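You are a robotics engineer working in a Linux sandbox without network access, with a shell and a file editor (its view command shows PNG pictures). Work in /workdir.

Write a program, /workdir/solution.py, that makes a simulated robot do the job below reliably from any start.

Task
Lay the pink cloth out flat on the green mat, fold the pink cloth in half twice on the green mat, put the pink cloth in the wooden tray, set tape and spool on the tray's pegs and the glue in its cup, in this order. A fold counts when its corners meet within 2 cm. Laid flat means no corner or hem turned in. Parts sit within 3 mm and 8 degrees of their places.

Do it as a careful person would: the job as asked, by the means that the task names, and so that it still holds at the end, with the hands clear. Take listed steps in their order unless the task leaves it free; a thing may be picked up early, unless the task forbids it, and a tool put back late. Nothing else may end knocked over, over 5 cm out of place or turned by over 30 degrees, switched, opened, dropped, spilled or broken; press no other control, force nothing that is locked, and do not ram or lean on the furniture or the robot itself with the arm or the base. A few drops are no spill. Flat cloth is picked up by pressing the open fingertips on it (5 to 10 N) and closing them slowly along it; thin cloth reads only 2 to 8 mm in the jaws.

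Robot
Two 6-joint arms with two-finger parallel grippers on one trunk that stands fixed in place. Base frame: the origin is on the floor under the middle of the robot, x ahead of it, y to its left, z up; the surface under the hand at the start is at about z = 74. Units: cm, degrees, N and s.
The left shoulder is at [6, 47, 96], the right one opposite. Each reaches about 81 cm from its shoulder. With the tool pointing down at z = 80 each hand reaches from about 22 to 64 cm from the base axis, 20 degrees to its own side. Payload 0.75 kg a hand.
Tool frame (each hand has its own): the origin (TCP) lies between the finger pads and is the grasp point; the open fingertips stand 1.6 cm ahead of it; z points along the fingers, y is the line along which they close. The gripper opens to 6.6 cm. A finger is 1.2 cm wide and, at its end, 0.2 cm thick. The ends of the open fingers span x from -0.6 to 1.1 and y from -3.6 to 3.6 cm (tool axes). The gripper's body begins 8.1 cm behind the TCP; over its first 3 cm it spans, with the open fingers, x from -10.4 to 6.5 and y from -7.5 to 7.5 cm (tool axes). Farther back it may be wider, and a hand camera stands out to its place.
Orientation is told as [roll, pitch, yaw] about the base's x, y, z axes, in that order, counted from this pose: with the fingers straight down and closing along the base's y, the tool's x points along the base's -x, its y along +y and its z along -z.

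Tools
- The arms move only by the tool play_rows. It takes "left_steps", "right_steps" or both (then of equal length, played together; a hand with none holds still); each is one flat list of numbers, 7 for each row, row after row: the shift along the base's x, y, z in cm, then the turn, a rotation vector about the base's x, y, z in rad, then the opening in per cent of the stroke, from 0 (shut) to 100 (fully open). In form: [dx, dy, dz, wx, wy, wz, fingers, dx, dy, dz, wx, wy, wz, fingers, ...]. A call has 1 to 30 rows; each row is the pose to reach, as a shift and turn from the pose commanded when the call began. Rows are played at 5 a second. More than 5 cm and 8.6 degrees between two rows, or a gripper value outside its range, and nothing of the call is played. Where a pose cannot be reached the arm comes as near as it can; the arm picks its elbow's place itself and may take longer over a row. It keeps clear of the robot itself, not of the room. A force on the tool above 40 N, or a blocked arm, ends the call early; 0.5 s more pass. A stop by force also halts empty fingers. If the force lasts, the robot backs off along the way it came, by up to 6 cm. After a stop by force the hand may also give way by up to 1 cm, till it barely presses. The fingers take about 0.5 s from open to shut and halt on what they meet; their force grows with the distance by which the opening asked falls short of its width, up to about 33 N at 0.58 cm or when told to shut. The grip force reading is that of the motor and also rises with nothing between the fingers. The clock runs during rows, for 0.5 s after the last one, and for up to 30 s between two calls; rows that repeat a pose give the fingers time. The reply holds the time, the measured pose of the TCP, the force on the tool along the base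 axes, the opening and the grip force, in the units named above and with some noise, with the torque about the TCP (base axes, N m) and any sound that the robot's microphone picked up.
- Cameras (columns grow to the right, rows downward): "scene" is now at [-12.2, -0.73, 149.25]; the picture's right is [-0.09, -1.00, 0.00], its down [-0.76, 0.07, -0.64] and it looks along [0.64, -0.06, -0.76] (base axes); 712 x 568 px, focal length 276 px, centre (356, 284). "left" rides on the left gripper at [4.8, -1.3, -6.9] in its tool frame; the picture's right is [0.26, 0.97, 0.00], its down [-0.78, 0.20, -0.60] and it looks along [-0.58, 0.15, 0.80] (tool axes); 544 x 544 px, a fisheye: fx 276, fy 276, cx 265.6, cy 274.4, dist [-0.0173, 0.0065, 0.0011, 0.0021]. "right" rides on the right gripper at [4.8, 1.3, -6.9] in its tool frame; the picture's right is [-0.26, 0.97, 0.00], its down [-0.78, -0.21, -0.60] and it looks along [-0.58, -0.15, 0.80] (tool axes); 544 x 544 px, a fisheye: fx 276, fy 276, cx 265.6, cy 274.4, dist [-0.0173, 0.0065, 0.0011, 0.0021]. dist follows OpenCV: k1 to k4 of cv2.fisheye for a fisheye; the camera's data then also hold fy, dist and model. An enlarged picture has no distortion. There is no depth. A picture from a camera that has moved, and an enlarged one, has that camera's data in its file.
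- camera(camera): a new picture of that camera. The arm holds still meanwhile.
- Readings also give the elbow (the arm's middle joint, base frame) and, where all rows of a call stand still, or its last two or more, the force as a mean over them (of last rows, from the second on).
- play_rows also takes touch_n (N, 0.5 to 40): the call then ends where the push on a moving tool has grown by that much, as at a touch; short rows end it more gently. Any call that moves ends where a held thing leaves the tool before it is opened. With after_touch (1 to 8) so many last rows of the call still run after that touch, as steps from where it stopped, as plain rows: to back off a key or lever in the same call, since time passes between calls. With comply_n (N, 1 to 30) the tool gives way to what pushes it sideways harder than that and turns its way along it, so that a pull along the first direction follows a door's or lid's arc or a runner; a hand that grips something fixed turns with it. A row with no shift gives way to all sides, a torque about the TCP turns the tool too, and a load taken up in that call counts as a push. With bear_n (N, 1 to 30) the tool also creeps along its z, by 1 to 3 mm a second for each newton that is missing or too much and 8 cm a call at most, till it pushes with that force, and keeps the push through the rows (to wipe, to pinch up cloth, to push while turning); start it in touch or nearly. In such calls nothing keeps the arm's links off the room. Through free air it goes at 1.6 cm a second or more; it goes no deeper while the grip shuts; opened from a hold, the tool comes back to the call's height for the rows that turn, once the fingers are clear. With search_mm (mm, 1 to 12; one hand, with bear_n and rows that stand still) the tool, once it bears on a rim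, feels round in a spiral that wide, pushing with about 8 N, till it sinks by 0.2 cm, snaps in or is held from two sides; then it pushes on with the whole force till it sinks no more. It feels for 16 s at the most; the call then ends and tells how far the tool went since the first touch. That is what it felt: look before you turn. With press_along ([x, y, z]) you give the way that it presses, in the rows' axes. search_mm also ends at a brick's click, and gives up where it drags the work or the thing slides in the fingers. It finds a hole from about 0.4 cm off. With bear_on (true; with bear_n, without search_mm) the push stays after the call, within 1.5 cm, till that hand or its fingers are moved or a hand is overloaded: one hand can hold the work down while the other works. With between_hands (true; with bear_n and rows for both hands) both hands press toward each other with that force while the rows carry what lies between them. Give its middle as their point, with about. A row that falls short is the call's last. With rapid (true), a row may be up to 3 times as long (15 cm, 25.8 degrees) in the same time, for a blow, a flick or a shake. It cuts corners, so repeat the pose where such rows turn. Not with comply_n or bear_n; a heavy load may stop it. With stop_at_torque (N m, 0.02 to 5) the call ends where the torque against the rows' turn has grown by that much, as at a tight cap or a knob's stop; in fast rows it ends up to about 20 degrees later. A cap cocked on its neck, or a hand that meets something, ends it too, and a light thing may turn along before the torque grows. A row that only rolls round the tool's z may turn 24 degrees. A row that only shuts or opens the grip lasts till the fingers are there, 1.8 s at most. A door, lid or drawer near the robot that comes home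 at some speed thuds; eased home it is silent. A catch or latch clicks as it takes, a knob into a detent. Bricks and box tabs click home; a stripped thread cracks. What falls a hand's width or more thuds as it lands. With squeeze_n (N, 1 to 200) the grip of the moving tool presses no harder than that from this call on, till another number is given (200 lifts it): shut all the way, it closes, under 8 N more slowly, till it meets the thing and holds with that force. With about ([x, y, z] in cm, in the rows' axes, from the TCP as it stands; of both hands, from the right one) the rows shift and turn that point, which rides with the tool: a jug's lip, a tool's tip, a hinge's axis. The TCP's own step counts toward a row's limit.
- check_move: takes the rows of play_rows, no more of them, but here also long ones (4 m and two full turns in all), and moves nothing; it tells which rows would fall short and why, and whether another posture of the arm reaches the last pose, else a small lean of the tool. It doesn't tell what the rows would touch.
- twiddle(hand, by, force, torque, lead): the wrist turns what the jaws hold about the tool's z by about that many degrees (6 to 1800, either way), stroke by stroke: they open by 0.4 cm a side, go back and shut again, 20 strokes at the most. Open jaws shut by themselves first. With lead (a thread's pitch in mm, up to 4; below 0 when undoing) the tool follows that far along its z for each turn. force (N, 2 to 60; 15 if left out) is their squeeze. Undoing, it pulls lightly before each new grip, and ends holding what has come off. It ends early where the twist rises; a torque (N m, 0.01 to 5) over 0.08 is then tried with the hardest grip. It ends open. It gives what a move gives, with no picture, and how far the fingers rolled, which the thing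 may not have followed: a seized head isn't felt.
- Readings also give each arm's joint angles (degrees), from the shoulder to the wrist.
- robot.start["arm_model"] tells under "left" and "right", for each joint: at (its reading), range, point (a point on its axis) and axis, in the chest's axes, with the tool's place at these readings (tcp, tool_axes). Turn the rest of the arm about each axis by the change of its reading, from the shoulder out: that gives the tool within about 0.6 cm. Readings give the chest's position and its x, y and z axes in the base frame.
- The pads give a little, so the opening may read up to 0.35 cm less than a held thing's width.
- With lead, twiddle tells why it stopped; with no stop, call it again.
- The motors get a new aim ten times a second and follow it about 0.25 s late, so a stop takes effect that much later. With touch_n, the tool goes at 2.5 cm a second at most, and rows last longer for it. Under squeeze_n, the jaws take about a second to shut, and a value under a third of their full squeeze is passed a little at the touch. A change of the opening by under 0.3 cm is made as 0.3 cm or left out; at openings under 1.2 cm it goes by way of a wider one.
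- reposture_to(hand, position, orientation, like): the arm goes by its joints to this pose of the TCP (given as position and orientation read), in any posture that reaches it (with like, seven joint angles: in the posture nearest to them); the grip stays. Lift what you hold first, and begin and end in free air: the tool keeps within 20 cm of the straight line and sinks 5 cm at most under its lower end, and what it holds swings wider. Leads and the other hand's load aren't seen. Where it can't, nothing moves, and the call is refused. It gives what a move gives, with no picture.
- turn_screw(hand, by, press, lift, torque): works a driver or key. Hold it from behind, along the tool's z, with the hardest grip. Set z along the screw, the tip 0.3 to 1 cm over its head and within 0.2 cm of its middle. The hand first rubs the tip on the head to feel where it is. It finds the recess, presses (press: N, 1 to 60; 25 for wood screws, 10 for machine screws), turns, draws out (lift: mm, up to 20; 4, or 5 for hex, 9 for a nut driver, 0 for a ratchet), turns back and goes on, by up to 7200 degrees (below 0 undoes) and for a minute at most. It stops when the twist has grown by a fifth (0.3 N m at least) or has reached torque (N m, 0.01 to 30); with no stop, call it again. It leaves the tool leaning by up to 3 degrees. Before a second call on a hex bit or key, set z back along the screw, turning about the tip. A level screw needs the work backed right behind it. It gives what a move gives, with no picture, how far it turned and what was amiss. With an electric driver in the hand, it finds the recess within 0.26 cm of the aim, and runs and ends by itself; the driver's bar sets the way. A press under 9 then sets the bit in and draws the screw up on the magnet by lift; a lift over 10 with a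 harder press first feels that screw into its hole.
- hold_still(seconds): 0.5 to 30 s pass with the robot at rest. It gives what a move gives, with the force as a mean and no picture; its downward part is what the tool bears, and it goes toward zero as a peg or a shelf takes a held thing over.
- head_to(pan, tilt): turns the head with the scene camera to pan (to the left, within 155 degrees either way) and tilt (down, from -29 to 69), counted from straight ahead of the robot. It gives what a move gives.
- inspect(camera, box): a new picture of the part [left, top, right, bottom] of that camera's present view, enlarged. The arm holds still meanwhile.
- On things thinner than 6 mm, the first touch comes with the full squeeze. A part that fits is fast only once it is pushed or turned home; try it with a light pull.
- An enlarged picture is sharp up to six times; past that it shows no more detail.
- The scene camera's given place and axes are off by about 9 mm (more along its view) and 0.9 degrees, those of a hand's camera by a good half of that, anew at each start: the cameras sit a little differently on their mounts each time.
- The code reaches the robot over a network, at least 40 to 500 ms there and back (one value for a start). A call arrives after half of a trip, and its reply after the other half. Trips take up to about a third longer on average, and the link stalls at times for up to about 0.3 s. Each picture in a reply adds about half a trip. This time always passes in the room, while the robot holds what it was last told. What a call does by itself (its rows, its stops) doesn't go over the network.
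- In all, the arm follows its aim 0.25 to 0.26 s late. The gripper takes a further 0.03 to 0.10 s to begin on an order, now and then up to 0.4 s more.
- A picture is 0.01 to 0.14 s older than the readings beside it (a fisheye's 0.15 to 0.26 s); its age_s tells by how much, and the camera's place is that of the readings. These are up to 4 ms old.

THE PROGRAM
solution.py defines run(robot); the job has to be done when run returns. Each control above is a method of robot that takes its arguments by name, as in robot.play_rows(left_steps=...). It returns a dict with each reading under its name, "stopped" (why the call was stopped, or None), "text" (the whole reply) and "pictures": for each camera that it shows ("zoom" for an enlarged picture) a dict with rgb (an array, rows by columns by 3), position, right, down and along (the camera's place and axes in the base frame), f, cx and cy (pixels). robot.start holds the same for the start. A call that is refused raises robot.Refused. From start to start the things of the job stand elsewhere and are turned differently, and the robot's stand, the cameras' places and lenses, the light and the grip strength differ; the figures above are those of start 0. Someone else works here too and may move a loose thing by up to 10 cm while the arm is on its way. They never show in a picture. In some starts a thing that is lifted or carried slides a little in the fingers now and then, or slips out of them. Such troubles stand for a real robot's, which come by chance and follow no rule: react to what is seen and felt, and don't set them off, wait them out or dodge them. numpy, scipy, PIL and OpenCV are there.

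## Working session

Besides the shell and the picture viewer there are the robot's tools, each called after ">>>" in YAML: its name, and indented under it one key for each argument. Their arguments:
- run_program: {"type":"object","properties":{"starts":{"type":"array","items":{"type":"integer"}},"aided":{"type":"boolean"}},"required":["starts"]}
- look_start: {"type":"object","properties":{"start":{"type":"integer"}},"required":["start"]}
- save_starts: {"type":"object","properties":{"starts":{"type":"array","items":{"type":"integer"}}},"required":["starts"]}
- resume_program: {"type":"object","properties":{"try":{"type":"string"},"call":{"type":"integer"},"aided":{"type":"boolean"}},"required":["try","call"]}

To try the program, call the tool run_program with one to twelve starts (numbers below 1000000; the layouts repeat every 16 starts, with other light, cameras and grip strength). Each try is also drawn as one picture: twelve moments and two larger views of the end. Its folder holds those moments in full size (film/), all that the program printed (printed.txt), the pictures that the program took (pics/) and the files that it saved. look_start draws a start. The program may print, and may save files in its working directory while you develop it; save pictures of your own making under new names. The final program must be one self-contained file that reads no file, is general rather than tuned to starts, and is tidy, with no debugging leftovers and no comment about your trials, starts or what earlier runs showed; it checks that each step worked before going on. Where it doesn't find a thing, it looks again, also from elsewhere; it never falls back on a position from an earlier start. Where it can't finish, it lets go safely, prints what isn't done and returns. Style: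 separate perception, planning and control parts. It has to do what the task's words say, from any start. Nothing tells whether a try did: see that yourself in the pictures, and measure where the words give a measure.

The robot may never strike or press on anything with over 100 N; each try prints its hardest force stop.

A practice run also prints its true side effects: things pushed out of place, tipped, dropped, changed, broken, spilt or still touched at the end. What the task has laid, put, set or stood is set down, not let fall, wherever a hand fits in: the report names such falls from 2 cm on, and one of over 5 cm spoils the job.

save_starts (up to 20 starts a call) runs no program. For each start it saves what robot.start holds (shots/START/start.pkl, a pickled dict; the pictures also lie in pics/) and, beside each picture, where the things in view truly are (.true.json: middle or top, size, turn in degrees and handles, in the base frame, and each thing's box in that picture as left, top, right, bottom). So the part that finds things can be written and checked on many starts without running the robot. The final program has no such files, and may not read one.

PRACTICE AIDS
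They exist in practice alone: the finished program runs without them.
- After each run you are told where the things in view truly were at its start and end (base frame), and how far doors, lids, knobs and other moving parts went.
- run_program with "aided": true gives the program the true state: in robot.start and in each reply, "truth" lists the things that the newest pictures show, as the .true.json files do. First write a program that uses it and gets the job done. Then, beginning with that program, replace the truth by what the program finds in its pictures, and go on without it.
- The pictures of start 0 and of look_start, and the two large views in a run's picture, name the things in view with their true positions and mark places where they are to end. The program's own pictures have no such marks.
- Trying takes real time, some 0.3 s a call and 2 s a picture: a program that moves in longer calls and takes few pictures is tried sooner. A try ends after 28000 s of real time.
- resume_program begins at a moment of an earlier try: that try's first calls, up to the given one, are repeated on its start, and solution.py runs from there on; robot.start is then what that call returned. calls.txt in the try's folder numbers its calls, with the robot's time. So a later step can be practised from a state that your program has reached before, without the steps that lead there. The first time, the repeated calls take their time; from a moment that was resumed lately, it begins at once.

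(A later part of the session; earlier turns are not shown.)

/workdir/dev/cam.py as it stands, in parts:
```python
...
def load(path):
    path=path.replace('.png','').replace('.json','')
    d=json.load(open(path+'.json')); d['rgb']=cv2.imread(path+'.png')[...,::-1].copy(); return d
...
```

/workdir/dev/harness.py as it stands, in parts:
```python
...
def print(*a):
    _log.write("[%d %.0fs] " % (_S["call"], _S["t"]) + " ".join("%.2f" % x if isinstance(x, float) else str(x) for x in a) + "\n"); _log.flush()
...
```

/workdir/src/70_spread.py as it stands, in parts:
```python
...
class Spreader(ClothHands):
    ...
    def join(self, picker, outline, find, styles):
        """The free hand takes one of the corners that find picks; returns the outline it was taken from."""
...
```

```bash
cd /workdir; cat src/70_spread.py
```

```text
# ======================================================================== the job: cloth

class ClothHands:
    """Finds the cloth, pinches it up and lets go of it."""

    def __init__(self, rig):
        self.rig = rig
        self.grips = {}

    def holding(self):
        return [side for side in self.grips if self.rig.holds(side)]

    def look(self):
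        for half in ((27.0, 48.0), (40.0, 75.0)):
            outline = find_cloth(self.rig.table_view(np.array([47.0, 12.0]), half), (47.0, 5.0), 60.0)
            if outline is not None:
                return outline
            self.rig.park(*[side for side in SIDES if side not in self.holding()])
        raise Trouble("the cloth is not in view")

    def release(self, *sides, park=True):
        for side in sides:
            self.grips.pop(side, None)
        if sides:
            self.rig.fingers(sides, PINCH_WIDTH)
            if park:
                self.rig.park(*sides)

    def put_down(self):
        """Lowers whatever the hands still hold, and lets go of it."""
        rig, held = self.rig, self.holding()
        if held:
            rig.follow({side: [rig.place(side).at_height(MAT_Z + 4.0)] for side in held}, may_stop=True)
        self.release(*SIDES)

    def confirm(self, outline, corners, pinches):
        """The corners as the hands' own cameras see them; a corner that is not there is left out."""
        rig, found = self.rig, {}
        views = rig.look_closely({s: pinches[s].place._replace(p=at(c.xy + c.inward, MAT_Z))
                                  for s, c in corners.items()})
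        for side, corner in corners.items():
            close = refine_cloth(outline, views[side], lambda p: rig.clear_of_fingers(side, views[side], p))
            if close is None:
                continue
            options = close.corners(160.0)
            if corner.angle > 125.0:
                options.append(close.farthest(lambda p: -np.linalg.norm(p - corner.xy, axis=1)))
            options = [c for c in options if norm(c.xy - corner.xy) < 4.0 and c.inward @ corner.inward > 0.6]
            if options:
                found[side] = min(options, key=lambda c: norm(c.xy - corner.xy) + c.angle / 20.0)
        return found

    def take(self, outline, corners, plan):
        """Pinches up these corners, one a hand, as plan(side, corner) says; tells whether all are held."""
        rig = self.rig
        pinches = {side: plan(side, corner) for side, corner in corners.items()}
        if not all(pinches.values()):
            return False
        found = self.confirm(outline, corners, pinches)
        if len(found) < len(corners):
            return False
        pinches = {side: plan(side, found[side]) or pinches[side] for side in corners}
        rig.pinch(pinches)
        rig.follow({side: [rig.place(side).moved(2.5 * UP)] for side in pinches}, speed=1.5, may_stop=True)
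        self.grips.update(pinches)
        return all(rig.holds(side) for side in pinches)


class Pair:
    """Two grips on the cloth, which move like the ends of one bar so that the cloth is never twisted."""

    def __init__(self, rig, outline):
        self.rig = rig
        left, right = (rig.tips(side)[:2] for side in SIDES)
        self.middle, self.way, self.span = (left + right) / 2, bearing(left - right), norm(left - right)
        self.headings = {side: rig.aim[side].heading - self.way for side in SIDES}
        self.trails_ahead = cross2(left - right, outline.points.mean(0) - right) < 0

    def places(self, middle, z, way=None):
        way = 90.0 + self.rig.mat.yaw if way is None else way
        return {side: self.rig.arms[side].allowed(
            Place(at(middle + SIGN[side] * toward(way) * self.span / 2, z), self.headings[side] + way))
            for side in SIDES}

    def follow(self, *steps, **options):
        self.rig.follow({side: [step[side] for step in steps] for side in SIDES}, **options)

    def hang(self, middle, z):
        """Lifts the cloth clear of the table and turns the bar square to the mat."""
        turning = wrap(90.0 + self.rig.mat.yaw - self.way)
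        steps = [self.places(self.middle + u * (middle - self.middle), np.interp(u, (0, 1), (MAT_Z + 12.0, z)),
                             self.way + u * turning) for u in (0.35, 0.7, 1.0)]
        self.follow({side: self.rig.place(side).moved(7.0 * UP) for side in SIDES}, *steps, settle=1)

    def stretch(self, most):
        """Draws the hands apart until the cloth between them is taut, or this long."""
        rig = self.rig
        for side in 3 * SIDES:
            before = self.span
            if before > most - 1.0:
                break
            rig.fingers([side], *[0.0] * 10, bear_n=2.0, press_along=[0, SIGN[side], 0])
            self.span = norm(rig.tips("left") - rig.tips("right"))
            if self.span - before < 1.2:
                self.span -= 0.8
                break
        self.span = min(self.span, most)

    def lay(self, start, top, end):
        """Lowers the hanging cloth along a slope, so that it trails behind the hands."""
        back = unit(start - end)
        self.follow(self.places(start, top), settle=4)
        low = self.places(end, MAT_Z + 1.0)
        for side, place in low.items():
            low[side] = place._replace(tilt=self.rig.arms[side].level_tilt(place.p + 2.0 * UP, place.heading) or 0.0)
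        self.follow(self.places(end + 7.0 * back, MAT_Z + 4.0),
                    {side: place.moved(at(3.0 * back, 0.5)) for side, place in low.items()}, low, speed=2.5)


class Spreader(ClothHands):
    """Opens the cloth out by hanging it from corners and laying it down as a trail."""
    HANG_Z = MAT_Z + CLOTH + 3.0
    HEM_SPAN = 26.0              # between two hands that have each gathered a corner

    def __init__(self, rig):
        super().__init__(rig)
        self.misses = 0
        self.trails = 0
        self.cover = 0.0         # before the last lay from a hem

    def run(self):
        self.rig.park(*SIDES)
        for _ in range(40):
            try:
                held = self.holding()
                if len(held) == 1:
                    self.open_from_corner(held[0])
                elif held:
                    self.put_down()
                elif self.lies_flat_or_work_on():
                    return
            except Trouble as trouble:
                print("spreading:", trouble)
                if len(self.holding()) == 1:
                    self.release(OTHER[self.holding()[0]])
                else:
                    self.put_down()
        raise Trouble("the cloth does not lie flat")

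    def take_one_of(self, side, outline, corners, styles):
        """Tries the corner and the style whose turn it is; after a miss the hand is taken away."""
        arm = self.rig.arms[side]
        options = [(c, s) for c in corners for s in styles if plan_pinch(arm, c, s)]
        if options:
            corner, swings = options[self.misses % len(options)]
            if self.take(outline, {side: corner}, lambda _, c: plan_pinch(arm, c, swings)):
                self.misses = 0
                return True
        self.misses += 1
        self.release(side)
        return False

    def lies_flat_or_work_on(self):
        rig, outline = self.rig, self.look()
        sheet = Sheet(outline, rig.mat)
        if sheet.is_flat():
            return True
        hems = share_hems(outline, rig.arms)
        if hems and self.misses < 3 and (sheet.cover > self.cover + 0.04 or sheet.cover > 0.8):
            self.lay_from_hem(outline, hems[self.misses // 2 % len(hems)], sheet.cover)
        else:
            self.cover, self.trails = 0.0, 0
            corners = heap_corners(outline)
            side = "left" if corners[0].xy[1] > 0 else "right"
            self.take_one_of(side, outline, corners, [ALONG_HEMS])
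        return False

    def trail(self, side):
        """Hangs the cloth from one hand and lays it down behind that hand."""
        rig, sign = self.rig, SIGN[side]
        top, low = np.array([27.0, -sign * 13.0, 121.0]), np.array([62.0, sign * 20.0, MAT_Z + 3.0])
        heading = bearing(top - low) + self.grips[side].swing
        top, low = (rig.arms[side].allowed(Place(p, heading)) for p in (top, low))
        rig.go(side, rig.place(side).at_height(max(rig.tips(side)[2], 100.0)), top, settle=3)
        rig.go(side, low.moved(at(3.0 * unit((top.p - low.p)[:2]), 0.5)), low, speed=3.0)
        self.trails += 1

    def open_from_corner(self, keeper):
        """From one grip: a short trail passes its tip to the other hand, a long one leads to a whole hem."""
        rig, picker = self.rig, OTHER[keeper]
        self.trail(keeper)
        outline, grip = self.look(), rig.tips(keeper)[:2]
        tip = outline.farthest(lambda p: np.linalg.norm(p - grip, axis=1))
        if outline.depth(grip) < -12.0:
            self.release(keeper)
        elif norm(tip.xy - grip) < (CLOTH + 2.5, CLOTH - 1.0, CLOTH - 5.0)[min(self.trails, 3) - 1]:
            self.release(keeper)
            self.take_one_of(picker, outline, [tip], [ALONG_HEMS, ACROSS_EDGE])
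        else:
            outline = self.join(picker, outline, lambda o: shoulders(o, grip, SIGN[keeper]), [ACROSS_EDGE])
            self.lay_from_side(keeper, Pair(rig, outline))

    def join(self, picker, outline, find, styles):
        """The free hand takes one of the corners that find picks; returns the outline it was taken from."""
        self.misses = 0
        while not self.take_one_of(picker, outline, find(outline), styles):
            if self.misses > 2:
                self.release(*SIDES)
                raise Trouble("the second hand found no hold")
            outline = self.look()
        return outline

    def lay_from_side(self, keeper, pair):
        """Lays the cloth from a corner and a point on a far hem, which bares the corner next to the held one."""
        rig, picker = self.rig, OTHER[keeper]
        if pair.trails_ahead:
            return self.lay_flat(pair)
        y = 1.5 + SIGN[keeper] * (14.5 - pair.span / 2)
        pair.hang(np.array([30.0, y]), self.HANG_Z)
        pair.lay(np.array([26.0, y]), self.HANG_Z, np.array([64.0, y]))
        outline, grip, other = self.look(), rig.tips(keeper)[:2], rig.tips(picker)[:2]
        if any(ends["left"].xy[0] + ends["right"].xy[0] < 2 * (grip[0] - 22.0) and outline.area > 0.6 * CLOTH ** 2
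               for ends in share_hems(outline, rig.arms)):
            return self.release(*SIDES)
        self.release(picker, park=False)
        outline = self.join(picker, outline, lambda o: trailing_corners(o, grip, other), [ALONG_HEMS, ACROSS_EDGE])
        return self.lay_flat(Pair(rig, outline))

    def lay_from_hem(self, outline, ends, cover):
        rig = self.rig
        chord = ends["left"].xy - ends["right"].xy
        give = np.clip((norm(chord) - 30.0) / 2, 0.0, 2.0) * unit(chord)

        def plan(side, corner):
            pinch = plan_pinch(rig.arms[side], corner)
            return pinch and pinch._replace(slide=-SIGN[side] * give)

        if self.take(outline, ends, plan):
            self.misses, self.cover = 0, cover
            self.lay_flat(Pair(rig, outline))
        else:
            self.misses += 1
            rig.follow({side: [rig.place(side).at_height(MAT_Z + 1.0)] for side in SIDES}, may_stop=True)
            self.release(*SIDES)

    def lay_flat(self, pair):
        """Lays the cloth from one whole hem onto its place, and strokes the gathered corners out."""
        rig = self.rig
        middle, trail = spread_middle(rig.mat), toward(rig.mat.yaw + (0.0 if pair.trails_ahead else 180.0))
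        pair.hang(middle, self.HANG_Z)
        pair.stretch(self.HEM_SPAN)
        end = middle - trail * (CLOTH / 2 - 5.0)
        start = end + trail * 38.0
        pair.lay(np.array([max(start[0], 25.0), start[1]]), self.HANG_Z, end)
        rig.press({side: 2.4 * (SIGN[side] * toward(90.0 + rig.mat.yaw) - trail) for side in SIDES}, 3.0, PINCH_WIDTH)
        self.release(*SIDES)
```

```bash
cd /workdir; cat dev/r5.py; cat dev/harness.py; cat dev/hooks.py; cat dev/build.sh
```

```text
def edge_pinch(arm, point, inward, width=6.0, off=0.6, side=None):
    """Across an edge; the inner finger stays where it is."""
    opts = []
    for rank, swing in enumerate(ACROSS_EDGE):
        c = toward(bearing(inward) + swing - np.sign(swing) * 90.0)
        outer = point - inward * off
        p = pinch_at(arm, outer + c * width / 2, bearing(inward) + swing, swing, width)
        if p: opts.append((5.0 * rank + abs(p.place.tilt) + 0.2 * abs(arm.spin(point, p.place.heading)), rank, p._replace(slide=c * width / 2)))
    return min(opts)[2] if opts else None

def both(rig, *shifts, **k):
    rig.follow({s: [rig.place(s).moved(x) for x in shifts] for s in SIDES}, **k)

def tilted(arm, middle, heading, tilt, swing, width):
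    edge = turn("ZY", [heading, -tilt]) @ TOOL_DOWN @ [0.55 * np.clip(tilt / 6.0, -1.0, 1.0), 0.0, 0.0]
    return Pinch(Place(at(middle, MAT_Z) - edge, heading, tilt), middle, width, swing)

def sheet(w):
    o = w.look(); fl, nl, nr, fr = Sheet(o, w.rig.mat).corners
    return o, {"left": fl, "right": fr}, {"left": nl, "right": nr}, unit(nl.xy + nr.xy - fl.xy - fr.xy), unit(fl.xy - fr.xy + nl.xy - nr.xy)

def hv(rig, side, name="hv"):
    v = rig.hand_view(side); p, R = rig.pose(side); u = v.pixels(p + R @ TIPS).round().astype(int)
    _save(name + side[0], v.rgb[max(u[1] - 170, 0):u[1] + 130, max(u[0] - 170, 0):u[0] + 170])

def gaps():
    c = np.array(_truth("pink cloth")["own_corners"])
    print("   GAPS", c[:, :2] - c[0, :2] if norm(c[0] - c[2]) < 12 and 0 else "", {"%d%d" % (i, j): round(norm(c[i] - c[j]), 1) for i in range(4) for j in range(i) if norm(c[i] - c[j]) < 12})

def bar(rig):
    l, r = (rig.tips(s)[:2] for s in SIDES); way0 = bearing(l - r); span = norm(l - r); aims = dict(rig.aim)
    def places(middle, z, way, span=span, roll=0.0):
        return {s: rig.arms[s].allowed(Place(at(np.asarray(middle) + SIGN[s] * toward(way) * span / 2, z), aims[s].heading + way - way0, aims[s].tilt,
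                  roll * np.sign(toward(aims[s].heading + 90 - way0) @ toward(90)))) for s in SIDES}
    return places, (l + r) / 2, way0

def go2(rig, *steps, **k):
    rig.follow({s: [x[s] for x in steps] for s in SIDES}, **k)

def xpin(arm, point, inward, depth, off=0.8):
    return edge_pinch(arm, point, inward, depth + off, off)

def scoop1(w, s, point, way, roll=35.0, width=3.5, run=4.0, force=2.0, front=1, pics=True, rise=0.0):
    """front=1: the hand's front is to the right of way"""
    rig = w.rig; c = at(way * math.cos(math.radians(roll)), math.sin(math.radians(roll)))
    spot = Place(at(point - way * 1.3, MAT_Z + 0.7) + c * width / 2, bearing(way) - 90.0 * front, 0.0, roll * front)
    rig.go(s, spot.moved(8 * UP), spot, opening=width, settle=2); rig.reach(s, spot, 0.2)
    rig.press({s: way * (run - rise)}, force, width); print("scoop", rig.tips(s) - spot.p, rig.reply[s + "_wrist_force"])
    if pics: hv(rig, s)
    if rise:
        rig.go(s, rig.place(s).moved(at(way * rise, 0.6)), speed=0.6)
        if pics: hv(rig, s)
    rig.fingers([s], 2.0, 1.0, 0.0, 0.0); print("width", rig.width(s)); w.grips[s] = None
    rig.go(s, rig.place(s).moved(at(way * 0.5, 3.0)), speed=1.0); print("width", rig.width(s))
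    if pics: hv(rig, s)
    return spot


def mid1(w, inset=1.6, end=37.0, yl=7.0, roll=30.0, drag=5.0):
    rig = w.rig; o, far, near, down, left = sheet(w)
    pins = {s: pinch_at(rig.arms[s], (near[s].xy + far[s].xy) / 2 - SIGN[s] * left * inset, bearing(-SIGN[s] * left), 0, 6.0) for s in SIDES}
    rig.follow({s: [p.place.moved(8 * UP)] for s, p in pins.items()}, opening=6.0)
    rig.pinch(pins); w.grips.update(pins)
    both(rig, 3 * UP, speed=1.5); print([rig.width(s) for s in SIDES])
    pair = Pair(rig, o); y = yl - 17.5; x0 = end + 14.5 + drag
    pair.follow(pair.places(pair.middle, MAT_Z + 18.0), pair.places(np.array([x0, y]), MAT_Z + 17.5), settle=3, speed=2.5)
    low = pair.places(np.array([end, y]), MAT_Z + 1.0)
    low = {s: p._replace(roll=SIGN[s] * roll) for s, p in low.items()}
    pair.follow({s: p.moved([7, 0, 2.5]) for s, p in low.items()}, low, speed=2.0, settle=1)
    rig.fingers(SIDES, 2.5); both(rig, np.array([-2.5, 0, 2.5]), np.array([-2.5, 0, 8]), speed=1.5)
    rig.follow({s: [rig.place(s)._replace(roll=0.0)] for s in SIDES})
    w.release(*SIDES); w.look(); gaps()

def wide(rig, name="wide", c=(42.0, 0.0), half=(20.0, 26.0)):
    _save(name, cv2.resize(rig.table_view(np.array(c), half, 18.0).rgb, None, fx=0.7, fy=0.7))

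def scoop2(w, s, point, way, roll=35.0, tilt=20.0, width=3.5, run=4.0, force=2.0, front=-1):
    rig = w.rig; spot = Place(at(point - way * 1.3, MAT_Z + 0.7), bearing(way) - 90.0 * front, tilt, roll * front)
    R = rig.arms[s].rotation(spot); c = R[:, 1] * np.sign(R[2, 1]); spot = spot.moved(c * width / 2 + 0.6 * abs(R[2, 0]) * UP)
    rig.go(s, spot.moved(8 * UP), spot, opening=width, settle=2); rig.reach(s, spot, 0.2)
    rig.press({s: way * run}, force, width); print("scoop", rig.tips(s) - spot.p, rig.reply[s + "_wrist_force"]); hv(rig, s)
    rig.fingers([s], 2.0, 1.0, 0.0, 0.0); print("width", rig.width(s)); w.grips[s] = None
    rig.go(s, rig.place(s).moved(at(way * 0.5, 2.0)), speed=1.0); print("width", rig.width(s))

def aimed(p, fingers, closing):
    z = unit(fingers); y = unit(closing - z * (closing @ z))
    heading, pitch, roll = Rotation.from_matrix(np.c_[np.cross(y, z), y, z] @ TOOL_DOWN).as_euler("ZYX", degrees=True)
    return Place(p, heading, -pitch, roll)

def peel(w, inset=2.2, h=11.0, move=(3.0, 2.0), **k):
    rig = w.rig; o, far, near, down, left = sheet(w); s = "right"
    A, K = near["left"].xy, far["left"].xy; print("A", A, "K", K); e = -down
    scoop2(w, s, A - left * inset, e, **k)
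    rig.go(s, Place(at(A + e * (2 + move[0]) - left * (inset + move[1]), MAT_Z + h), bearing(left), 35.0, -15.0), speed=1.5, settle=2)
    top = rig.tips(s) + at(left * inset, 0); guess = at(top[:2] + e * math.sqrt(14.5 ** 2 - h * h), MAT_Z)
    t, sp = math.radians(45), math.radians(45)
    spot = aimed(guess, at(-left * math.sin(t), -math.cos(t)), at(e * math.cos(sp) - left * math.sin(sp) * math.cos(t), math.sin(sp) * math.sin(t))); print(spot)
    rig.go("left", spot.moved(at(left * 12, 14)), spot.moved(at(left * 7 + e * 1.5, 6)), opening=STROKE, settle=2)
    v = rig.hand_view("left", learn=True); _save("lh", v.rgb); wide(rig); gaps()
    o = find_cloth(v, guess[:2], 9.0); K = o.farthest(lambda p: p @ (e + left)).xy; print("K", K, "guess", guess, _truth("pink cloth")["own_corners"], _S["shift"])
    K = at(K, MAT_Z); u = unit(top - K); G = K + 2.6 * u - at(left * 2.2, 0); print("G", G, u)
    rig.go("left", spot._replace(p=G + at(left * 4.5, 0)), opening=4.0, settle=1, speed=2.0); hv(rig, "left")
    rig.go("left", spot._replace(p=G), speed=1.0, settle=1); rig.reach("left", spot._replace(p=G), 0.3); hv(rig, "left")
    rig.fingers(["left"], 2.0, 1.0, 0.0, 0.0); print("width", rig.width("left")); hv(rig, "left"); w.grips["left"] = None; wide(rig); gaps()

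def layfold(w, x0=31.0, y=-3.0, tl=20.0, tr=40.0, roll=25.0):
    rig = w.rig; L, R = rig.tips("left"), rig.tips("right"); span = norm(L - R); print("span", span, L, R)
    def places(m, z, way=90.0, roll=0.0, span=span):
        return {s: Place(at(np.asarray(m) + SIGN[s] * toward(way) * span / 2, MAT_Z + z), way / 3 - 30 - SIGN[s] * 90.0, {"left": tl, "right": tr}[s], SIGN[s] * roll) for s in SIDES}
    m = (L + R)[:2] / 2
    go2(rig, places(m, 14, 25.0), places(m, 24, 70.0), places((x0, y), 37.0), settle=4, speed=2.5); wide(rig); gaps(); print([rig.width(s) for s in SIDES])
    go2(rig, places((x0, y), 35.0), places((x0 + 9, y), 27.0), places((x0 + 27, y), 11.0), speed=2.0, settle=1); wide(rig)
    o = w.look(); gaps(); sh = Sheet(o, rig.mat); K2, P2 = sh.corners[1].xy, sh.corners[2].xy; print("K2", K2, "P2", P2, _truth("pink cloth")["own_corners"])
    way = bearing(K2 - P2); fwd = toward(way - 90); q = K2 + fwd * 2.2 - toward(way) * (2.6 + span / 2)
    go2(rig, places(q + fwd * 13, 12.5, way), places(q + fwd * 6, 6.0, way, roll), speed=2.0, settle=1); _save("lh", rig.hand_view("left").rgb); wide(rig)
    go2(rig, places(q + fwd * 2, 2.5, way, roll), places(q, 1.2, way, roll), speed=1.5, settle=1); hv(rig, "left"); hv(rig, "right"); wide(rig); gaps()
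    rig.fingers(SIDES, 2.5); hv(rig, "left"); hv(rig, "right")
    rig.follow({s: [rig.place(s).moved(at(d, 0.5)), rig.place(s).moved(at(1.3 * d, 8.0))._replace(roll=0.0)] for s, d in (("left", -3.5 * fwd + 1.5 * toward(way)), ("right", -4.0 * toward(way) - 1.0 * fwd))}, speed=1.0)
    w.release(*SIDES); w.look(); gaps(); wide(rig)

def mid1r(w, inset=1.6, m1=(44.5, -14.0), way=180.0, roll=30.0, drag=4.5):
    rig = w.rig; o, far, near, down, left = sheet(w)
    pins = {s: pinch_at(rig.arms[s], (near[s].xy + far[s].xy) / 2 - SIGN[s] * left * inset, bearing(-SIGN[s] * left), 0, 6.0) for s in SIDES}
    rig.follow({s: [p.place.moved(8 * UP)] for s, p in pins.items()}, opening=6.0)
    rig.pinch(pins); w.grips.update(pins)
    both(rig, 3 * UP, speed=1.5); print([rig.width(s) for s in SIDES])
    pair = Pair(rig, o); m1 = np.array(m1); back = toward(way - 90); m0 = m1 + back * (14.5 + drag)
    def pl(m, z, wy, r=0.0):
        return {s: Place(at(m + SIGN[s] * toward(wy) * pair.span / 2, MAT_Z + z), wy - (180.0 if s == "left" else 0.0) - (wy - 90) * (0.5 if s == "right" else 0.3), 0.0, SIGN[s] * r) for s in SIDES}
    pair.follow(pair.places(pair.middle, MAT_Z + 19.0), *[pl(pair.middle + u * (m0 - pair.middle), 19.5, 90 + u * (way - 90)) for u in (0.33, 0.66)], pl(m0, 17.5, way), settle=3, speed=2.5); wide(rig)
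    pair.follow(pl(m1 + 7 * back, 3.5, way, roll), pl(m1, 1.2, way, roll), speed=2.0, settle=1); wide(rig)
    rig.fingers(SIDES, 2.5); both(rig, at(-2.5 * back, 2.5), at(-2.5 * back, 8), speed=1.5)
    rig.follow({s: [rig.place(s)._replace(roll=0.0)] for s in SIDES})
    w.release(*SIDES); w.look(); gaps()

def strip(w):
    o, far, near, down, left = sheet(w)
    M, C = ((far[s].xy + near[s].xy) / 2 for s in SIDES)
    return M, C, toward(bearing(-down) + 90), -down

def ridge(w, inset=0.9, tilt=25.0, hs=((3, 0), (6, 0), (9, 0))):
    rig = w.rig; M, C, e, f = strip(w); s = "right"
    p = tilted(rig.arms[s], C + e * inset, bearing(e), tilt, 0, 6.0)
    rig.go(s, p.place.moved(8 * UP), opening=6.0); rig.pinch({s: p}); w.grips[s] = p
    rig.go("left", Place(at(M + e * 9, MAT_Z + 14), bearing(-e), 40.0), Place(at(M + e * 7, MAT_Z + 5), bearing(-e), 40.0), settle=1)
    for h, d in hs:
        rig.go(s, p.place.moved(at(e * d, h)), speed=1.5, settle=2); print(rig.width(s)); _save("lh", rig.hand_view("left").rgb[60:460, 70:470]); wide(rig, c=(45, -5), half=(18, 15))

def fold2(w, inset=0.9, h=7.5, tl=28.0, zl=0.8, along=14.0, way=160.0, end=(41.0, -11.0), drag=5.0, roll=25.0, pics=False, skew=0.0, top=17.5, stretch=0.0, speed=2.0):
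    rig = w.rig; o, far, near, down, left = sheet(w); s = "right"
    C, M = ((x["left"].xy + x["right"].xy) / 2 for x in (far, near)); e = toward(bearing(far["left"].xy - far["right"].xy) + 90)
    C = o.farthest(lambda p: -(p - C) @ e - 3 * np.abs(cross2(e, p - C))).xy
    p = pinch_at(rig.arms[s], C + e * inset, bearing(-e), 0, 6.0)
    rig.go(s, p.place.moved(8 * UP), opening=6.0); rig.pinch({s: p}); w.grips[s] = p
    rig.go(s, p.place.moved(at(e * 0, h)), speed=1.5, settle=2); print(rig.width(s))
    o, far, near, down, left = sheet(w); gaps(); mid = (near["left"].xy + near["right"].xy) / 2; R = rig.tips(s)[:2]; e = unit(mid - R); print("mid", mid, R)
    spot = Place(at(R + e * math.sqrt(along ** 2 - (h - zl) ** 2 * 0.5), MAT_Z + zl), bearing(-e), tl)
    rig.go("left", spot.moved(at(e * 3, 14)), spot.moved(at(e * 3, 6)), opening=STROKE, settle=1)
    if pics: hv(rig, "left")
    rig.go("left", spot, speed=1.5, settle=1); rig.reach("left", spot, 0.25); print("left err", rig.tips("left") - spot.p)
    if pics: hv(rig, "left")
    rig.fingers(["left"], *np.linspace(5.5, 0, 6), 0.0); print("width", rig.width("left")); w.grips["left"] = None
    if pics: hv(rig, "left"); wide(rig)
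    c = np.array(_truth("pink cloth")["own_corners"])[:, :2] + _S["shift"]; print("corner distances", np.linalg.norm(c - rig.tips("left")[:2], axis=1))
    L, R = rig.tips("left"), rig.tips("right"); span = along + stretch; way0 = bearing(L - R) % 360; aims = dict(rig.aim); end = np.array(end)
    def places(m, z, wy, r=0.0):
        return {s: Place(at(m + SIGN[s] * toward(wy) * span / 2, MAT_Z + z), aims[s].heading + wy - way0, aims[s].tilt, r) for s in SIDES}
    m = (L + R)[:2] / 2; back = toward(way - 90 + skew); m0 = end + back * (14.5 + drag)
    go2(rig, places(m, h + 2, way0), places(m, top + (2 if top > 15 else 0), way0), places(m0, top, way), settle=3, speed=2.5); print([rig.width(s) for s in SIDES])
    wide(rig, c=(40, 0), half=(16, 16)); gaps()
    go2(rig, places(end + (drag + 2) * back, 4.0, way, roll), places(end, 1.2, way, roll), speed=speed, settle=1)
    if pics: wide(rig); gaps()
    rig.fingers(SIDES, 2.5); both(rig, at(-2.5 * back, 2.5), at(-2.5 * back, 8), speed=1.5)
    rig.follow({s: [rig.place(s)._replace(roll=0.0).moved(np.array([0, SIGN[s] * 12, 4]))] for s in SIDES})
    w.release(*SIDES); w.look(); gaps(); wide(rig, c=(45, -5), half=(16, 16))

def carry(w, z=7.0, roll=40.0, run=4.5, tray=(55.7, -45.1), over=1.0):
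    rig = w.rig; o, far, near, down, left = sheet(w); s = "right"; gaps()
    a = (near["right"].xy + far["right"].xy) / 2; way = toward(bearing(far["right"].xy - near["right"].xy) + 90)
    scoop2(w, s, a, way, roll, 0.0, 3.5, run, front=1); gaps2(w)
    p = rig.place(s); tx, ty = tray
    path = [p.at_height(MAT_Z + z).moved(at(way * z * 0.3, 0)), Place(at((tx, -20), MAT_Z + z), 10.0, 0.0, 30.0), Place(at((tx, ty + 13), MAT_Z + z), 0.0, 0.0, 30.0)]
    rig.go(s, *path, speed=2.0, settle=1); wide(rig, c=(52, -35), half=(18, 25)); gaps()
    low = Place(at((tx, ty - 6.25 - over), 74.5 + 1.3), 0.0, 0.0, 30.0)
    rig.go(s, low.moved([0, 7, 3.5]), low, speed=1.5, settle=1); wide(rig, c=(52, -45), half=(15, 15)); gaps(); hv(rig, s)
    rig.fingers([s], 2.0); rig.go(s, low.moved([0, -2.0, 1.5]), low.moved([0, -3.5, 5.0]), low.moved([0, -3.5, 12.0])._replace(roll=0.0), speed=1.0)
    w.release(s); wide(rig, c=(52, -45), half=(15, 15)); gaps()

def gaps2(w):
    wide(w.rig, c=(45, -10), half=(16, 16)); gaps()

def run(robot):
    q = open("/workdir/dev/queue").read().strip().split("\n"); open("/workdir/dev/queue", "w").write("\n".join(q[1:]))
    rig = _restore(robot, "009"); w = Spreader(rig); print(q[0]); eval(q[0])


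# ======================================================================== dev harness
import time as _time, pickle as _pickle, traceback as _tb, os as _os, glob as _glob
np.set_printoptions(precision=1, suppress=True, linewidth=250)
_log = open("log.txt", "a")
_T0 = _time.time()
_S = {"t": 0.0, "n": 0, "call": 0, "pic": 0}
_print = print
_START = _os.getcwd().split("start")[-1]
def print(*a):
    _log.write("[%d %.0fs] " % (_S["call"], _S["t"]) + " ".join("%.2f" % x if isinstance(x, float) else str(x) for x in a) + "\n"); _log.flush()
class _Robot:
    def __init__(s, r): s._r = r; s.start = r.start; s.Refused = r.Refused
    def __getattr__(s, n):
        f = getattr(s._r, n)
        def g(**k):
            r = f(**k); _S["call"] += 1; _S["t"] = r.get("t", _S["t"])
            if r.get("stopped"): print("   STOP", r["stopped"])
            if n == "play_rows":
                x = [l for l in r["text"].split("\n") if not l.startswith(("left", "right", "chest", "head", "t:", "stop"))]
                if x: print("   TEXT", x)
            if r.get("pictures"):
                _S["truth"] = r.get("truth") or []
            return r
        return g
def _truth(name):
    x = [t for t in _S.get("truth", []) if t["name"] == name]
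    return x[-1] if x else None
def _save(name, rgb):
    _S["n"] += 1; n = "d%03d_%s.jpg" % (_S["n"], name); cv2.imwrite(n, np.ascontiguousarray(rgb[..., ::-1]), [1, 88]); return n
def _wrap(owner, name, after=None, before=None):
    if not (name in owner if isinstance(owner, dict) else hasattr(owner, name)): return
    f = owner[name] if isinstance(owner, dict) else getattr(owner, name)
    def g(*a, **k):
        if before: before(*a, **k)
        r = f(*a, **k)
        if after: after(r, *a, **k)
        return r
    if isinstance(owner, dict): owner[name] = g
    else: setattr(owner, name, g)
def _dump(rig, path="state.pkl"):
    _pickle.dump(dict(arms={s: a.__dict__ for s, a in rig.arms.items()}, mat=tuple(rig.mat), scene=rig.scene.__dict__, shift=_S.get("shift", 0), empty=getattr(rig, "empty", None)), open(path, "wb"))
def _restore(robot, run):
    d = _pickle.load(open("/workdir/runs/%s_start%s/state.pkl" % (run, _START), "rb"))
    rig = Rig.__new__(Rig); rig.robot = robot; rig.reply = robot.hold_still(seconds=0.5); rig.arms = {}
    for s in SIDES:
        rig.arms[s] = Arm.__new__(Arm); rig.arms[s].__dict__.update(d["arms"][s])
    rig.mat = Frame(*d["mat"]); rig.scene = View.__new__(View); rig.scene.__dict__.update(d["scene"]); _S["shift"] = d["shift"]
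    rig.empty = d.get("empty") or {s: 0.0 for s in SIDES}
    rig.lag = {s: np.zeros(6) for s in SIDES}; rig.opening = {s: rig.width(s) if rig.width(s) > 1.0 else 0.0 for s in SIDES}; rig.aim = {}
    for s in SIDES:
        rig.opening[s] = min(rig.opening[s], STROKE); p, R = rig.pose(s); rig.aim[s] = Place(p, bearing(R[:, 1]) - 90.0)
    _S["rig"] = rig
    return rig
def _draw(o, view, centre, hand):
    top = TopView(view, centre, 14, MAT_Z + .3, .07) if hand else TopView(view, o.middle if o else centre, 30, MAT_Z + .3, .15)
    im = top.rgb.copy()
    if o:
        cv2.polylines(im, [top.to_pixels(o.points).round().astype(np.int32)], True, (255, 255, 255), 1)
        for c in o.corners():
            cv2.line(im, *[tuple(top.to_pixels(p).round().astype(int).tolist()) for p in (c.xy, c.xy + 1.5 * c.inward)], (0, 0, 255), 1)
    t = _truth("pink cloth")
    if t:
        for i, c in enumerate(t["own_corners"]):
            u = top.to_pixels(np.array(c[:2]) + _S.get("shift", 0)).round().astype(int).tolist(); cv2.circle(im, u, 4, (255, 255, 0), 1); cv2.putText(im, str(i), (u[0] + 5, u[1]), 0, .4, (255, 255, 0))
    name = _save("hand" if hand else "scene", im); _S["ims"] = (_S.get("ims", []) + [(top, im, name)])[-3:]; _S["name"] = name
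    if not hand: print("  look", name, o and "cover %.2f" % (o.area / CLOTH ** 2), t and t["own_corners"], t and t["lies_open"])
_wrap(globals(), "find_cloth", lambda o, view, centre, *a, **k: _draw(o, view, centre, view.lens is not None))
_wrap(globals(), "refine_cloth", lambda o, old, view, *a, **k: _draw(o, view, view.on_level(np.array([272., 150.]), MAT_Z), True))
def _pinch_before(rig, pinches, *a, **k):
    for top, im, name in _S.get("ims", [])[-len(pinches) - 1:]:
        for pinch in pinches.values():
            for c in pinch.contacts(): cv2.circle(im, top.to_pixels(c).round().astype(int).tolist(), 3, (0, 255, 255), -1)
        cv2.imwrite(name, np.ascontiguousarray(im[..., ::-1]))
def _pinch_after(r, rig, pinches, *a, **k):
    for side, pinch in pinches.items():
        p, R = rig.pose(side)
        print("  pinch", side, pinch.middle, "head %.0f tilt %.0f" % pinch.place[1:3], "swing", pinch.swing, "err", rig.tips(side) - pinch.place.p, "roll %.1f" % math.degrees(R[2, 1]), "w", rig.width(side), "F", rig.reply[side + "_wrist_force"])
_wrap(Rig, "pinch", _pinch_after, _pinch_before)
def _cal_after(r, rig):
    t = _truth("green mat"); _S["rig"] = rig
    if t: _S["shift"] = rig.mat.origin - t["top"][:2]
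    print("calibrated", rig.mat, _S.get("shift"), [len(a.sightings) for a in rig.arms.values()], getattr(rig, "empty", None)); _dump(rig)
_wrap(Rig, "calibrate", _cal_after)
if _os.path.exists("/workdir/dev/hooks.py"): exec(open("/workdir/dev/hooks.py").read())
_run = run
def run(robot):
    try: _run(_Robot(robot))
    except Exception: print(_tb.format_exc()); _print("EXC", _tb.format_exc()[-200:])
    if "rig" in _S: _dump(_S["rig"])
    print("real time %.0f" % (_time.time() - _T0))
_wrap(ClothHands, "take", lambda r, w, o, corners, *a, **k: print("  take", [(s, c.xy, round(c.angle)) for s, c in corners.items()], "->", r, [w.rig.width(s) for s in SIDES]))
def _fingers_after(r, rig, sides, *o, **k):
    if "bear_n" in k: print("   pull", sides, "span %.1f" % norm(rig.tips("left") - rig.tips("right")), [rig.reply[s + "_wrist_force"] for s in SIDES], [rig.width(s) for s in SIDES])
_wrap(Rig, "fingers", _fingers_after)
for _n in ("open_from_corner", "lay_from_side", "lay_from_hem", "lay_flat"): _wrap(Spreader, _n, None, lambda w, *a, _n=_n: print(_n.upper(), [x if isinstance(x, str) else ("span %.1f way %.0f" % (x.span, x.way), x.trails_ahead) for x in a if isinstance(x, (str, Pair))], [w.rig.width(s) for s in SIDES]))
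_wrap(Sheet, "is_flat", lambda r, s: print("  flat?", r, "cover %.3f" % s.cover, "sides", s.sides, "diag", s.diagonals, "dents", s.dents, "margin %.1f" % s.margin, "hems", [round(float(h.doubt), 1) for h in find_hems(s.outline)]))
def _time_limit(*a, **k):
    if _S["t"] > _S.get("limit", 340): raise SystemError("time")
for _n in ("open_from_corner", "lay_from_hem"): _wrap(Spreader, _n, None, _time_limit)
#!/bin/bash
cd /workdir; cat src/*.py dev/$1.py dev/harness.py > solution.py; python3 -m py_compile solution.py; python3 -m pyflakes solution.py 2>/dev/null | head
```

```bash
cd /workdir; ls shots/0 shots/0/pics; python3 - <<'E'
import json
for s in (0,1,2):
    d=json.load(open(f'shots/{s}/pics/000_scene.true.json'))
    for t in (d if isinstance(d,list) else d.get('truth',d)):
        print(s,t)
E
cat dev/load.py dev/mont.py dev/brief.py dev/mock.py
```

```text
shots/0:
pics
start.pkl

shots/0/pics:
000_left.json
000_left.png
000_left.true.json
000_right.json
000_right.png
000_right.true.json
000_scene.json
000_scene.png
000_scene.true.json
0 time_s
0 things
1 time_s
1 things
2 time_s
2 things
import glob,json,pickle,cv2,numpy as np
exec(''.join(open(f).read() for f in sorted(glob.glob('/workdir/src/*.py'))))
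np.set_printoptions(precision=2,suppress=True,linewidth=200)
def pic(path):
    d=json.load(open(path[:-4]+'.json')); d['rgb']=cv2.imread(path)[...,::-1]; return d
def save(path,rgb): cv2.imwrite(path,np.ascontiguousarray(rgb[...,::-1]))
def state(folder):
    d=pickle.load(open(folder+'/state.pkl','rb')); arms={}
    for s in SIDES: arms[s]=Arm.__new__(Arm); arms[s].__dict__.update(d['arms'][s])
    sc=View.__new__(View); sc.__dict__.update(d['scene'])
    return arms,Frame(*d['mat']),sc,d['shift']
import sys
from PIL import Image, ImageDraw
def mont(files,out,cols=3,w=None):
    ims=[Image.open(f).convert('RGB') for f in files]
    if w: ims=[i.resize((w,int(i.height*w/i.width)),Image.LANCZOS) for i in ims]
    W=max(i.width for i in ims);H=max(i.height for i in ims)
    M=Image.new('RGB',(W*min(cols,len(ims)),H*((len(ims)+cols-1)//cols)))
    for k,(i,f) in enumerate(zip(ims,files)):
        ImageDraw.Draw(i).text((3,3),'/'.join(f.split('/')[-3:]).replace('pics/',''),fill=(255,255,0))
        M.paste(i,((k%cols)*W,(k//cols)*H))
    M.save(out)
if __name__=='__main__':
    mont(sys.argv[4:],sys.argv[1],int(sys.argv[2]),int(sys.argv[3]) or None)
import sys,re
for d in sys.argv[1:]:
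    print('==',d)
    out=[]
    for l in open(d+'/log.txt'):
        l=l.strip()
        m=re.match(r'\[(\d+) (\d+)s\]\s+(.*)',l)
        if not m: continue
        c,t,x=m.groups()
        if x.startswith('look'):
            p=x.split(); out.append(f"{p[1][1:4]}:{p[-1]}")
        elif x.startswith('take'):
            out.append('take'+''.join(re.findall(r"\('(.)",x)).upper()+('+' if '-> True' in x else '-')+x[x.rfind('['):].replace(' ',''))
        elif x.startswith(('OPEN','LAY')): out.append(f"\n  [{c} {t}] "+x.split()[0][:12]+' '+' '.join(re.findall(r"span [\d.]+ way -?\d+|True|False",x)))
        elif x.startswith('pull'): out.append('pull'+re.search(r'span ([\d.]+)',x).group(1))
        elif x.startswith(('STOP','spreading','fold','FLAT')): out.append('<'+x[:60]+'>')
    print(' '.join(out))
exec(open('/workdir/dev/load.py').read())
class Mock:
    """Perfect arms and a flat polygon for cloth."""
    class Refused(Exception): pass
    def __init__(s, n):
        s.start=pickle.load(open(f'/workdir/shots/{n}/start.pkl','rb')); s.arms={h:Arm(h,s.start) for h in SIDES}
        s.pose={h:s.arms[h].read_pose(s.start) for h in SIDES}; s.w={h:6.6 for h in SIDES}; s.t=0; s.poly=None; s.worst={}; s.taut=29
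    def reply(s):
        r={'stopped':None,'t':s.t,'text':''}
        for h in SIDES:
            p,R=s.pose[h]; r[h+'_position']=p; r[h+'_orientation']=Rotation.from_matrix(R@TOOL_DOWN).as_euler('xyz',degrees=True); r[h+'_width']=max(s.w[h],0.2); r[h+'_wrist_force']=[0,0,0]
        return r
    def hold_still(s,seconds): return s.reply()
    def play_rows(s,left_steps=None,right_steps=None,bear_n=None,press_along=None,**k):
        for h,rows in (('left',left_steps),('right',right_steps)):
            if rows is None: continue
            rows=np.reshape(rows,(-1,7)); assert len(rows)<=30; p0,R0=s.pose[h]; a=s.arms[h]
            for r in rows:
                p,R=p0+r[:3],turn_by(r[3:6])@R0; assert norm(p-s.pose[h][0])<=5 and norm(turn_vector(R@s.pose[h][1].T))<=np.radians(8.6) and 0<=r[6]<=100
                q=a.inverse(p,R); miss=norm(a.forward(q)[0]-p); q=np.degrees(q)
                if miss>0.5 or abs(q[4])>120 or q[4]<3 or abs(q[3])>100 or q[1]<-20 or q[1]>100: s.worst[(h,*np.round(p/5)*5)]=(round(miss,1),q.round())
                s.pose[h]=(p,R); s.w[h]=r[6]*.066
            if press_along is not None and press_along[1]:
                d=norm(s.pose['left'][0]-s.pose['right'][0]); s.pose[h]=(s.pose[h][0]+np.array(press_along)*np.clip(s.taut-d,0,4.5),s.pose[h][1])
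        s.t+=len(left_steps or right_steps)/7*.2+.7
        return s.reply()
    def render(s,d):
        v=View(d); h,w=v.rgb.shape[:2]; g=v.on_level(np.mgrid[:w,:h].T,CLOTH_Z)
        m=cv2.fillPoly(np.zeros((1200,2000),np.uint8),[((np.array(s.poly)+[0,100])*10).round().astype(int)[:,::-1]],1)
        m=cv2.remap(m,(g[...,1]*10+1000).astype(np.float32),(g[...,0]*10).astype(np.float32),0)
        return dict(d,rgb=np.where(m[...,None]>0,[240,120,150],[90,90,90]).astype(np.uint8))
    def camera(s,camera):
        d=dict(s.start['pictures'][camera])
        if camera!='scene':
            a=s.arms[camera]; p,R=s.pose[camera]; C=R@a.mount_R; d.update(position=p+R@a.mount_p,right=C[:,0],down=C[:,1],along=C[:,2])
        return {'pictures':{camera:s.render(d)}}
    def inspect(s,camera,box): return {'pictures':{'zoom':s.camera(camera)['pictures'][camera]}}
def mock_rig(n):
    m=Mock(n); rig=Rig(m); rig.mat=find_mat(rig.scene); return m,rig
def square(c,h=17.5,hy=None): return [[c[0]+i*h,c[1]+j*(hy or h)] for i,j in ((1,1),(-1,1),(-1,-1),(1,-1))]
```

View /workdir/start0/pics/000_right.png

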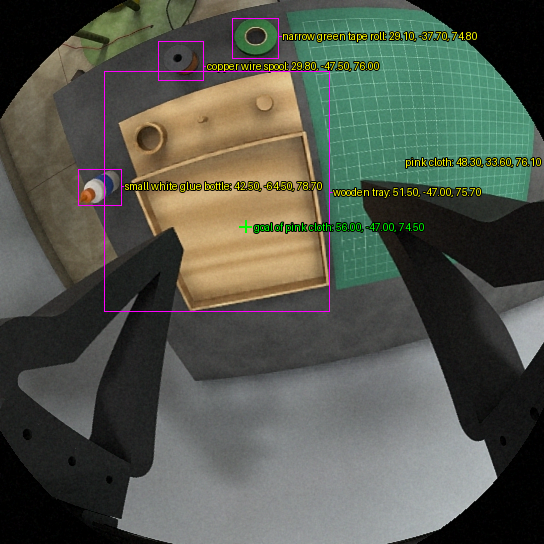

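View /workdir/start0/pics/000_scene.png

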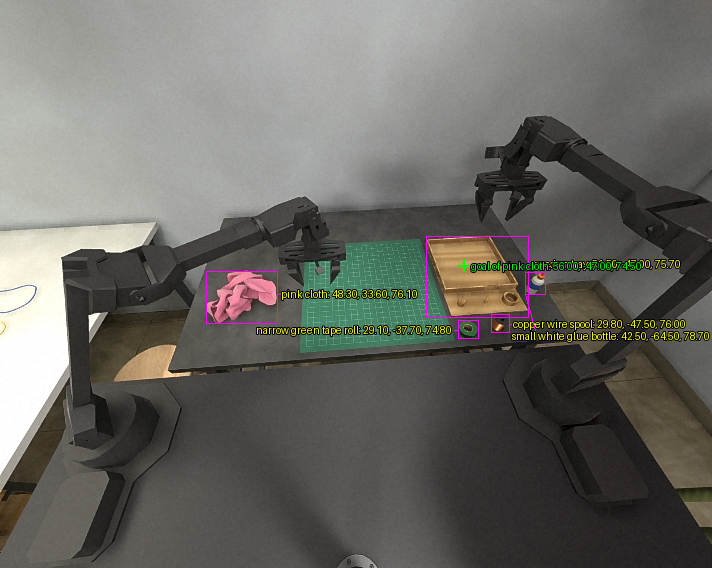

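```bash
cd /workdir; python3 - <<'E'
import json
d=json.load(open(f'shots/0/pics/000_scene.true.json'))
for t in d['things']: print(t)
for s in range(16):
    d=json.load(open(f'shots/{s}/pics/000_scene.true.json'))
    print(s,' | '.join(t['name'].split()[-2][:5]+' '+str(t.get('middle',t.get('top')))+' '+str(t.get('turn')) for t in d['things'] if 'cloth' not in t['name']))
E
python3 dev/mont.py /tmp/m.png 4 480 shots/{1,2,3,4,5,6,7,8,9,10,11,12}/pics/000_right.png
```

```text
{'name': 'pink cloth', 'centre': [48.3, 33.6, 76.1], 'corners': [[42.6, 21.3, 76.7], [57.4, 28.1, 74.2], [57.8, 38.6, 76.4], [37.5, 38.9, 75.9]], 'top_z': 80.7, 'own_corners': [[37.5, 38.9, 75.9], [41.9, 29.7, 75.0], [42.6, 21.3, 76.7], [56.2, 37.4, 74.1]], 'lies_open': 0.23, 'box': [206, 271, 277, 323]}
{'name': 'green mat', 'top': [49.0, -10.0, 74.2], 'size': [46.0, 46.0], 'yaw': -90.0}
{'name': 'wooden tray', 'top': [56.0, -47.0, 74.5], 'size': [24.0, 24.0], 'yaw': -90.0}
{'name': 'narrow green tape roll', 'centre': [29.1, -37.7, 74.8], 'size': [5.4, 5.4, 1.6], 'yaw': 178.0, 'tilt': 0, 'foot_top_z': [74.0, 75.6], 'box': [458, 320, 478, 338]}
{'name': 'copper wire spool', 'centre': [29.8, -47.5, 76.0], 'size': [3.8, 3.8, 4.0], 'yaw': -67.0, 'tilt': 0, 'foot_top_z': [74.0, 78.0], 'box': [491, 314, 509, 332]}
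{'name': 'small white glue bottle', 'centre': [42.5, -64.5, 78.7], 'size': [3.4, 3.4, 9.4], 'yaw': -23.0, 'tilt': 0, 'foot_top_z': [74.0, 83.4], 'box': [525, 272, 545, 294]}
{'name': 'wooden tray', 'centre': [51.5, -47.0, 75.7], 'size': [25.0, 34.0, 3.5], 'yaw': -90.0, 'tilt': 0, 'foot_top_z': [74.0, 77.5], 'box': [426, 236, 528, 317]}
0 green [49.0, -10.0, 74.2] None | woode [56.0, -47.0, 74.5] None | tape None None | wire None None | glue None None | woode None None
1 green [44.0, -5.0, 74.2] None | woode [51.0, -42.0, 74.5] None | tape None None | wire None None | glue None None | woode None None
2 green [49.0, -10.0, 74.2] None | woode [56.0, -47.0, 74.5] None | tape None None | wire None None | glue None None | woode None None
3 green [49.0, -10.0, 74.2] None | woode [56.0, -47.0, 74.5] None | tape None None | wire None None | glue None None | woode None None
4 green [44.0, -5.0, 74.2] None | woode [51.0, -42.0, 74.5] None | tape None None | wire None None | glue None None | woode None None
5 green [44.0, -5.0, 74.2] None | woode [51.0, -42.0, 74.5] None | tape None None | wire None None | glue None None | woode None None
6 green [49.0, -10.0, 74.2] None | woode [56.0, -47.0, 74.5] None | tape None None | wire None None | glue None None | woode None None
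7 green [49.0, -10.0, 74.2] None | woode [56.0, -47.0, 74.5] None | tape None None | wire None None | glue None None | woode None None
8 green [49.0, -10.0, 74.2] None | woode [56.0, -47.0, 74.5] None | tape None None | wire None None | glue None None | woode None None
9 green [44.0, -5.0, 74.2] None | woode [51.0, -42.0, 74.5] None | tape None None | wire None None | glue None None | woode None None
10 green [49.0, -10.0, 74.2] None | woode [56.0, -47.0, 74.5] None | tape None None | wire None None | glue None None | woode None None
11 green [44.0, -5.0, 74.2] None | woode [51.0, -42.0, 74.5] None | tape None None | wire None None | glue None None | woode None None
12 green [49.0, -10.0, 74.2] None | woode [56.0, -47.0, 74.5] None | tape None None | wire None None | glue None None | woode None None
13 green [44.0, -5.0, 74.2] None | woode [51.0, -42.0, 74.5] None | tape None None | wire None None | glue None None | woode None None
14 green [49.0, -10.0, 74.2] None | woode [56.0, -47.0, 74.5] None | tape None None | wire None None | glue None None | woode None None
15 green [44.0, -5.0, 74.2] None | woode [51.0, -42.0, 74.5] None | tape None None | wire None None | glue None None | woode None None
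```

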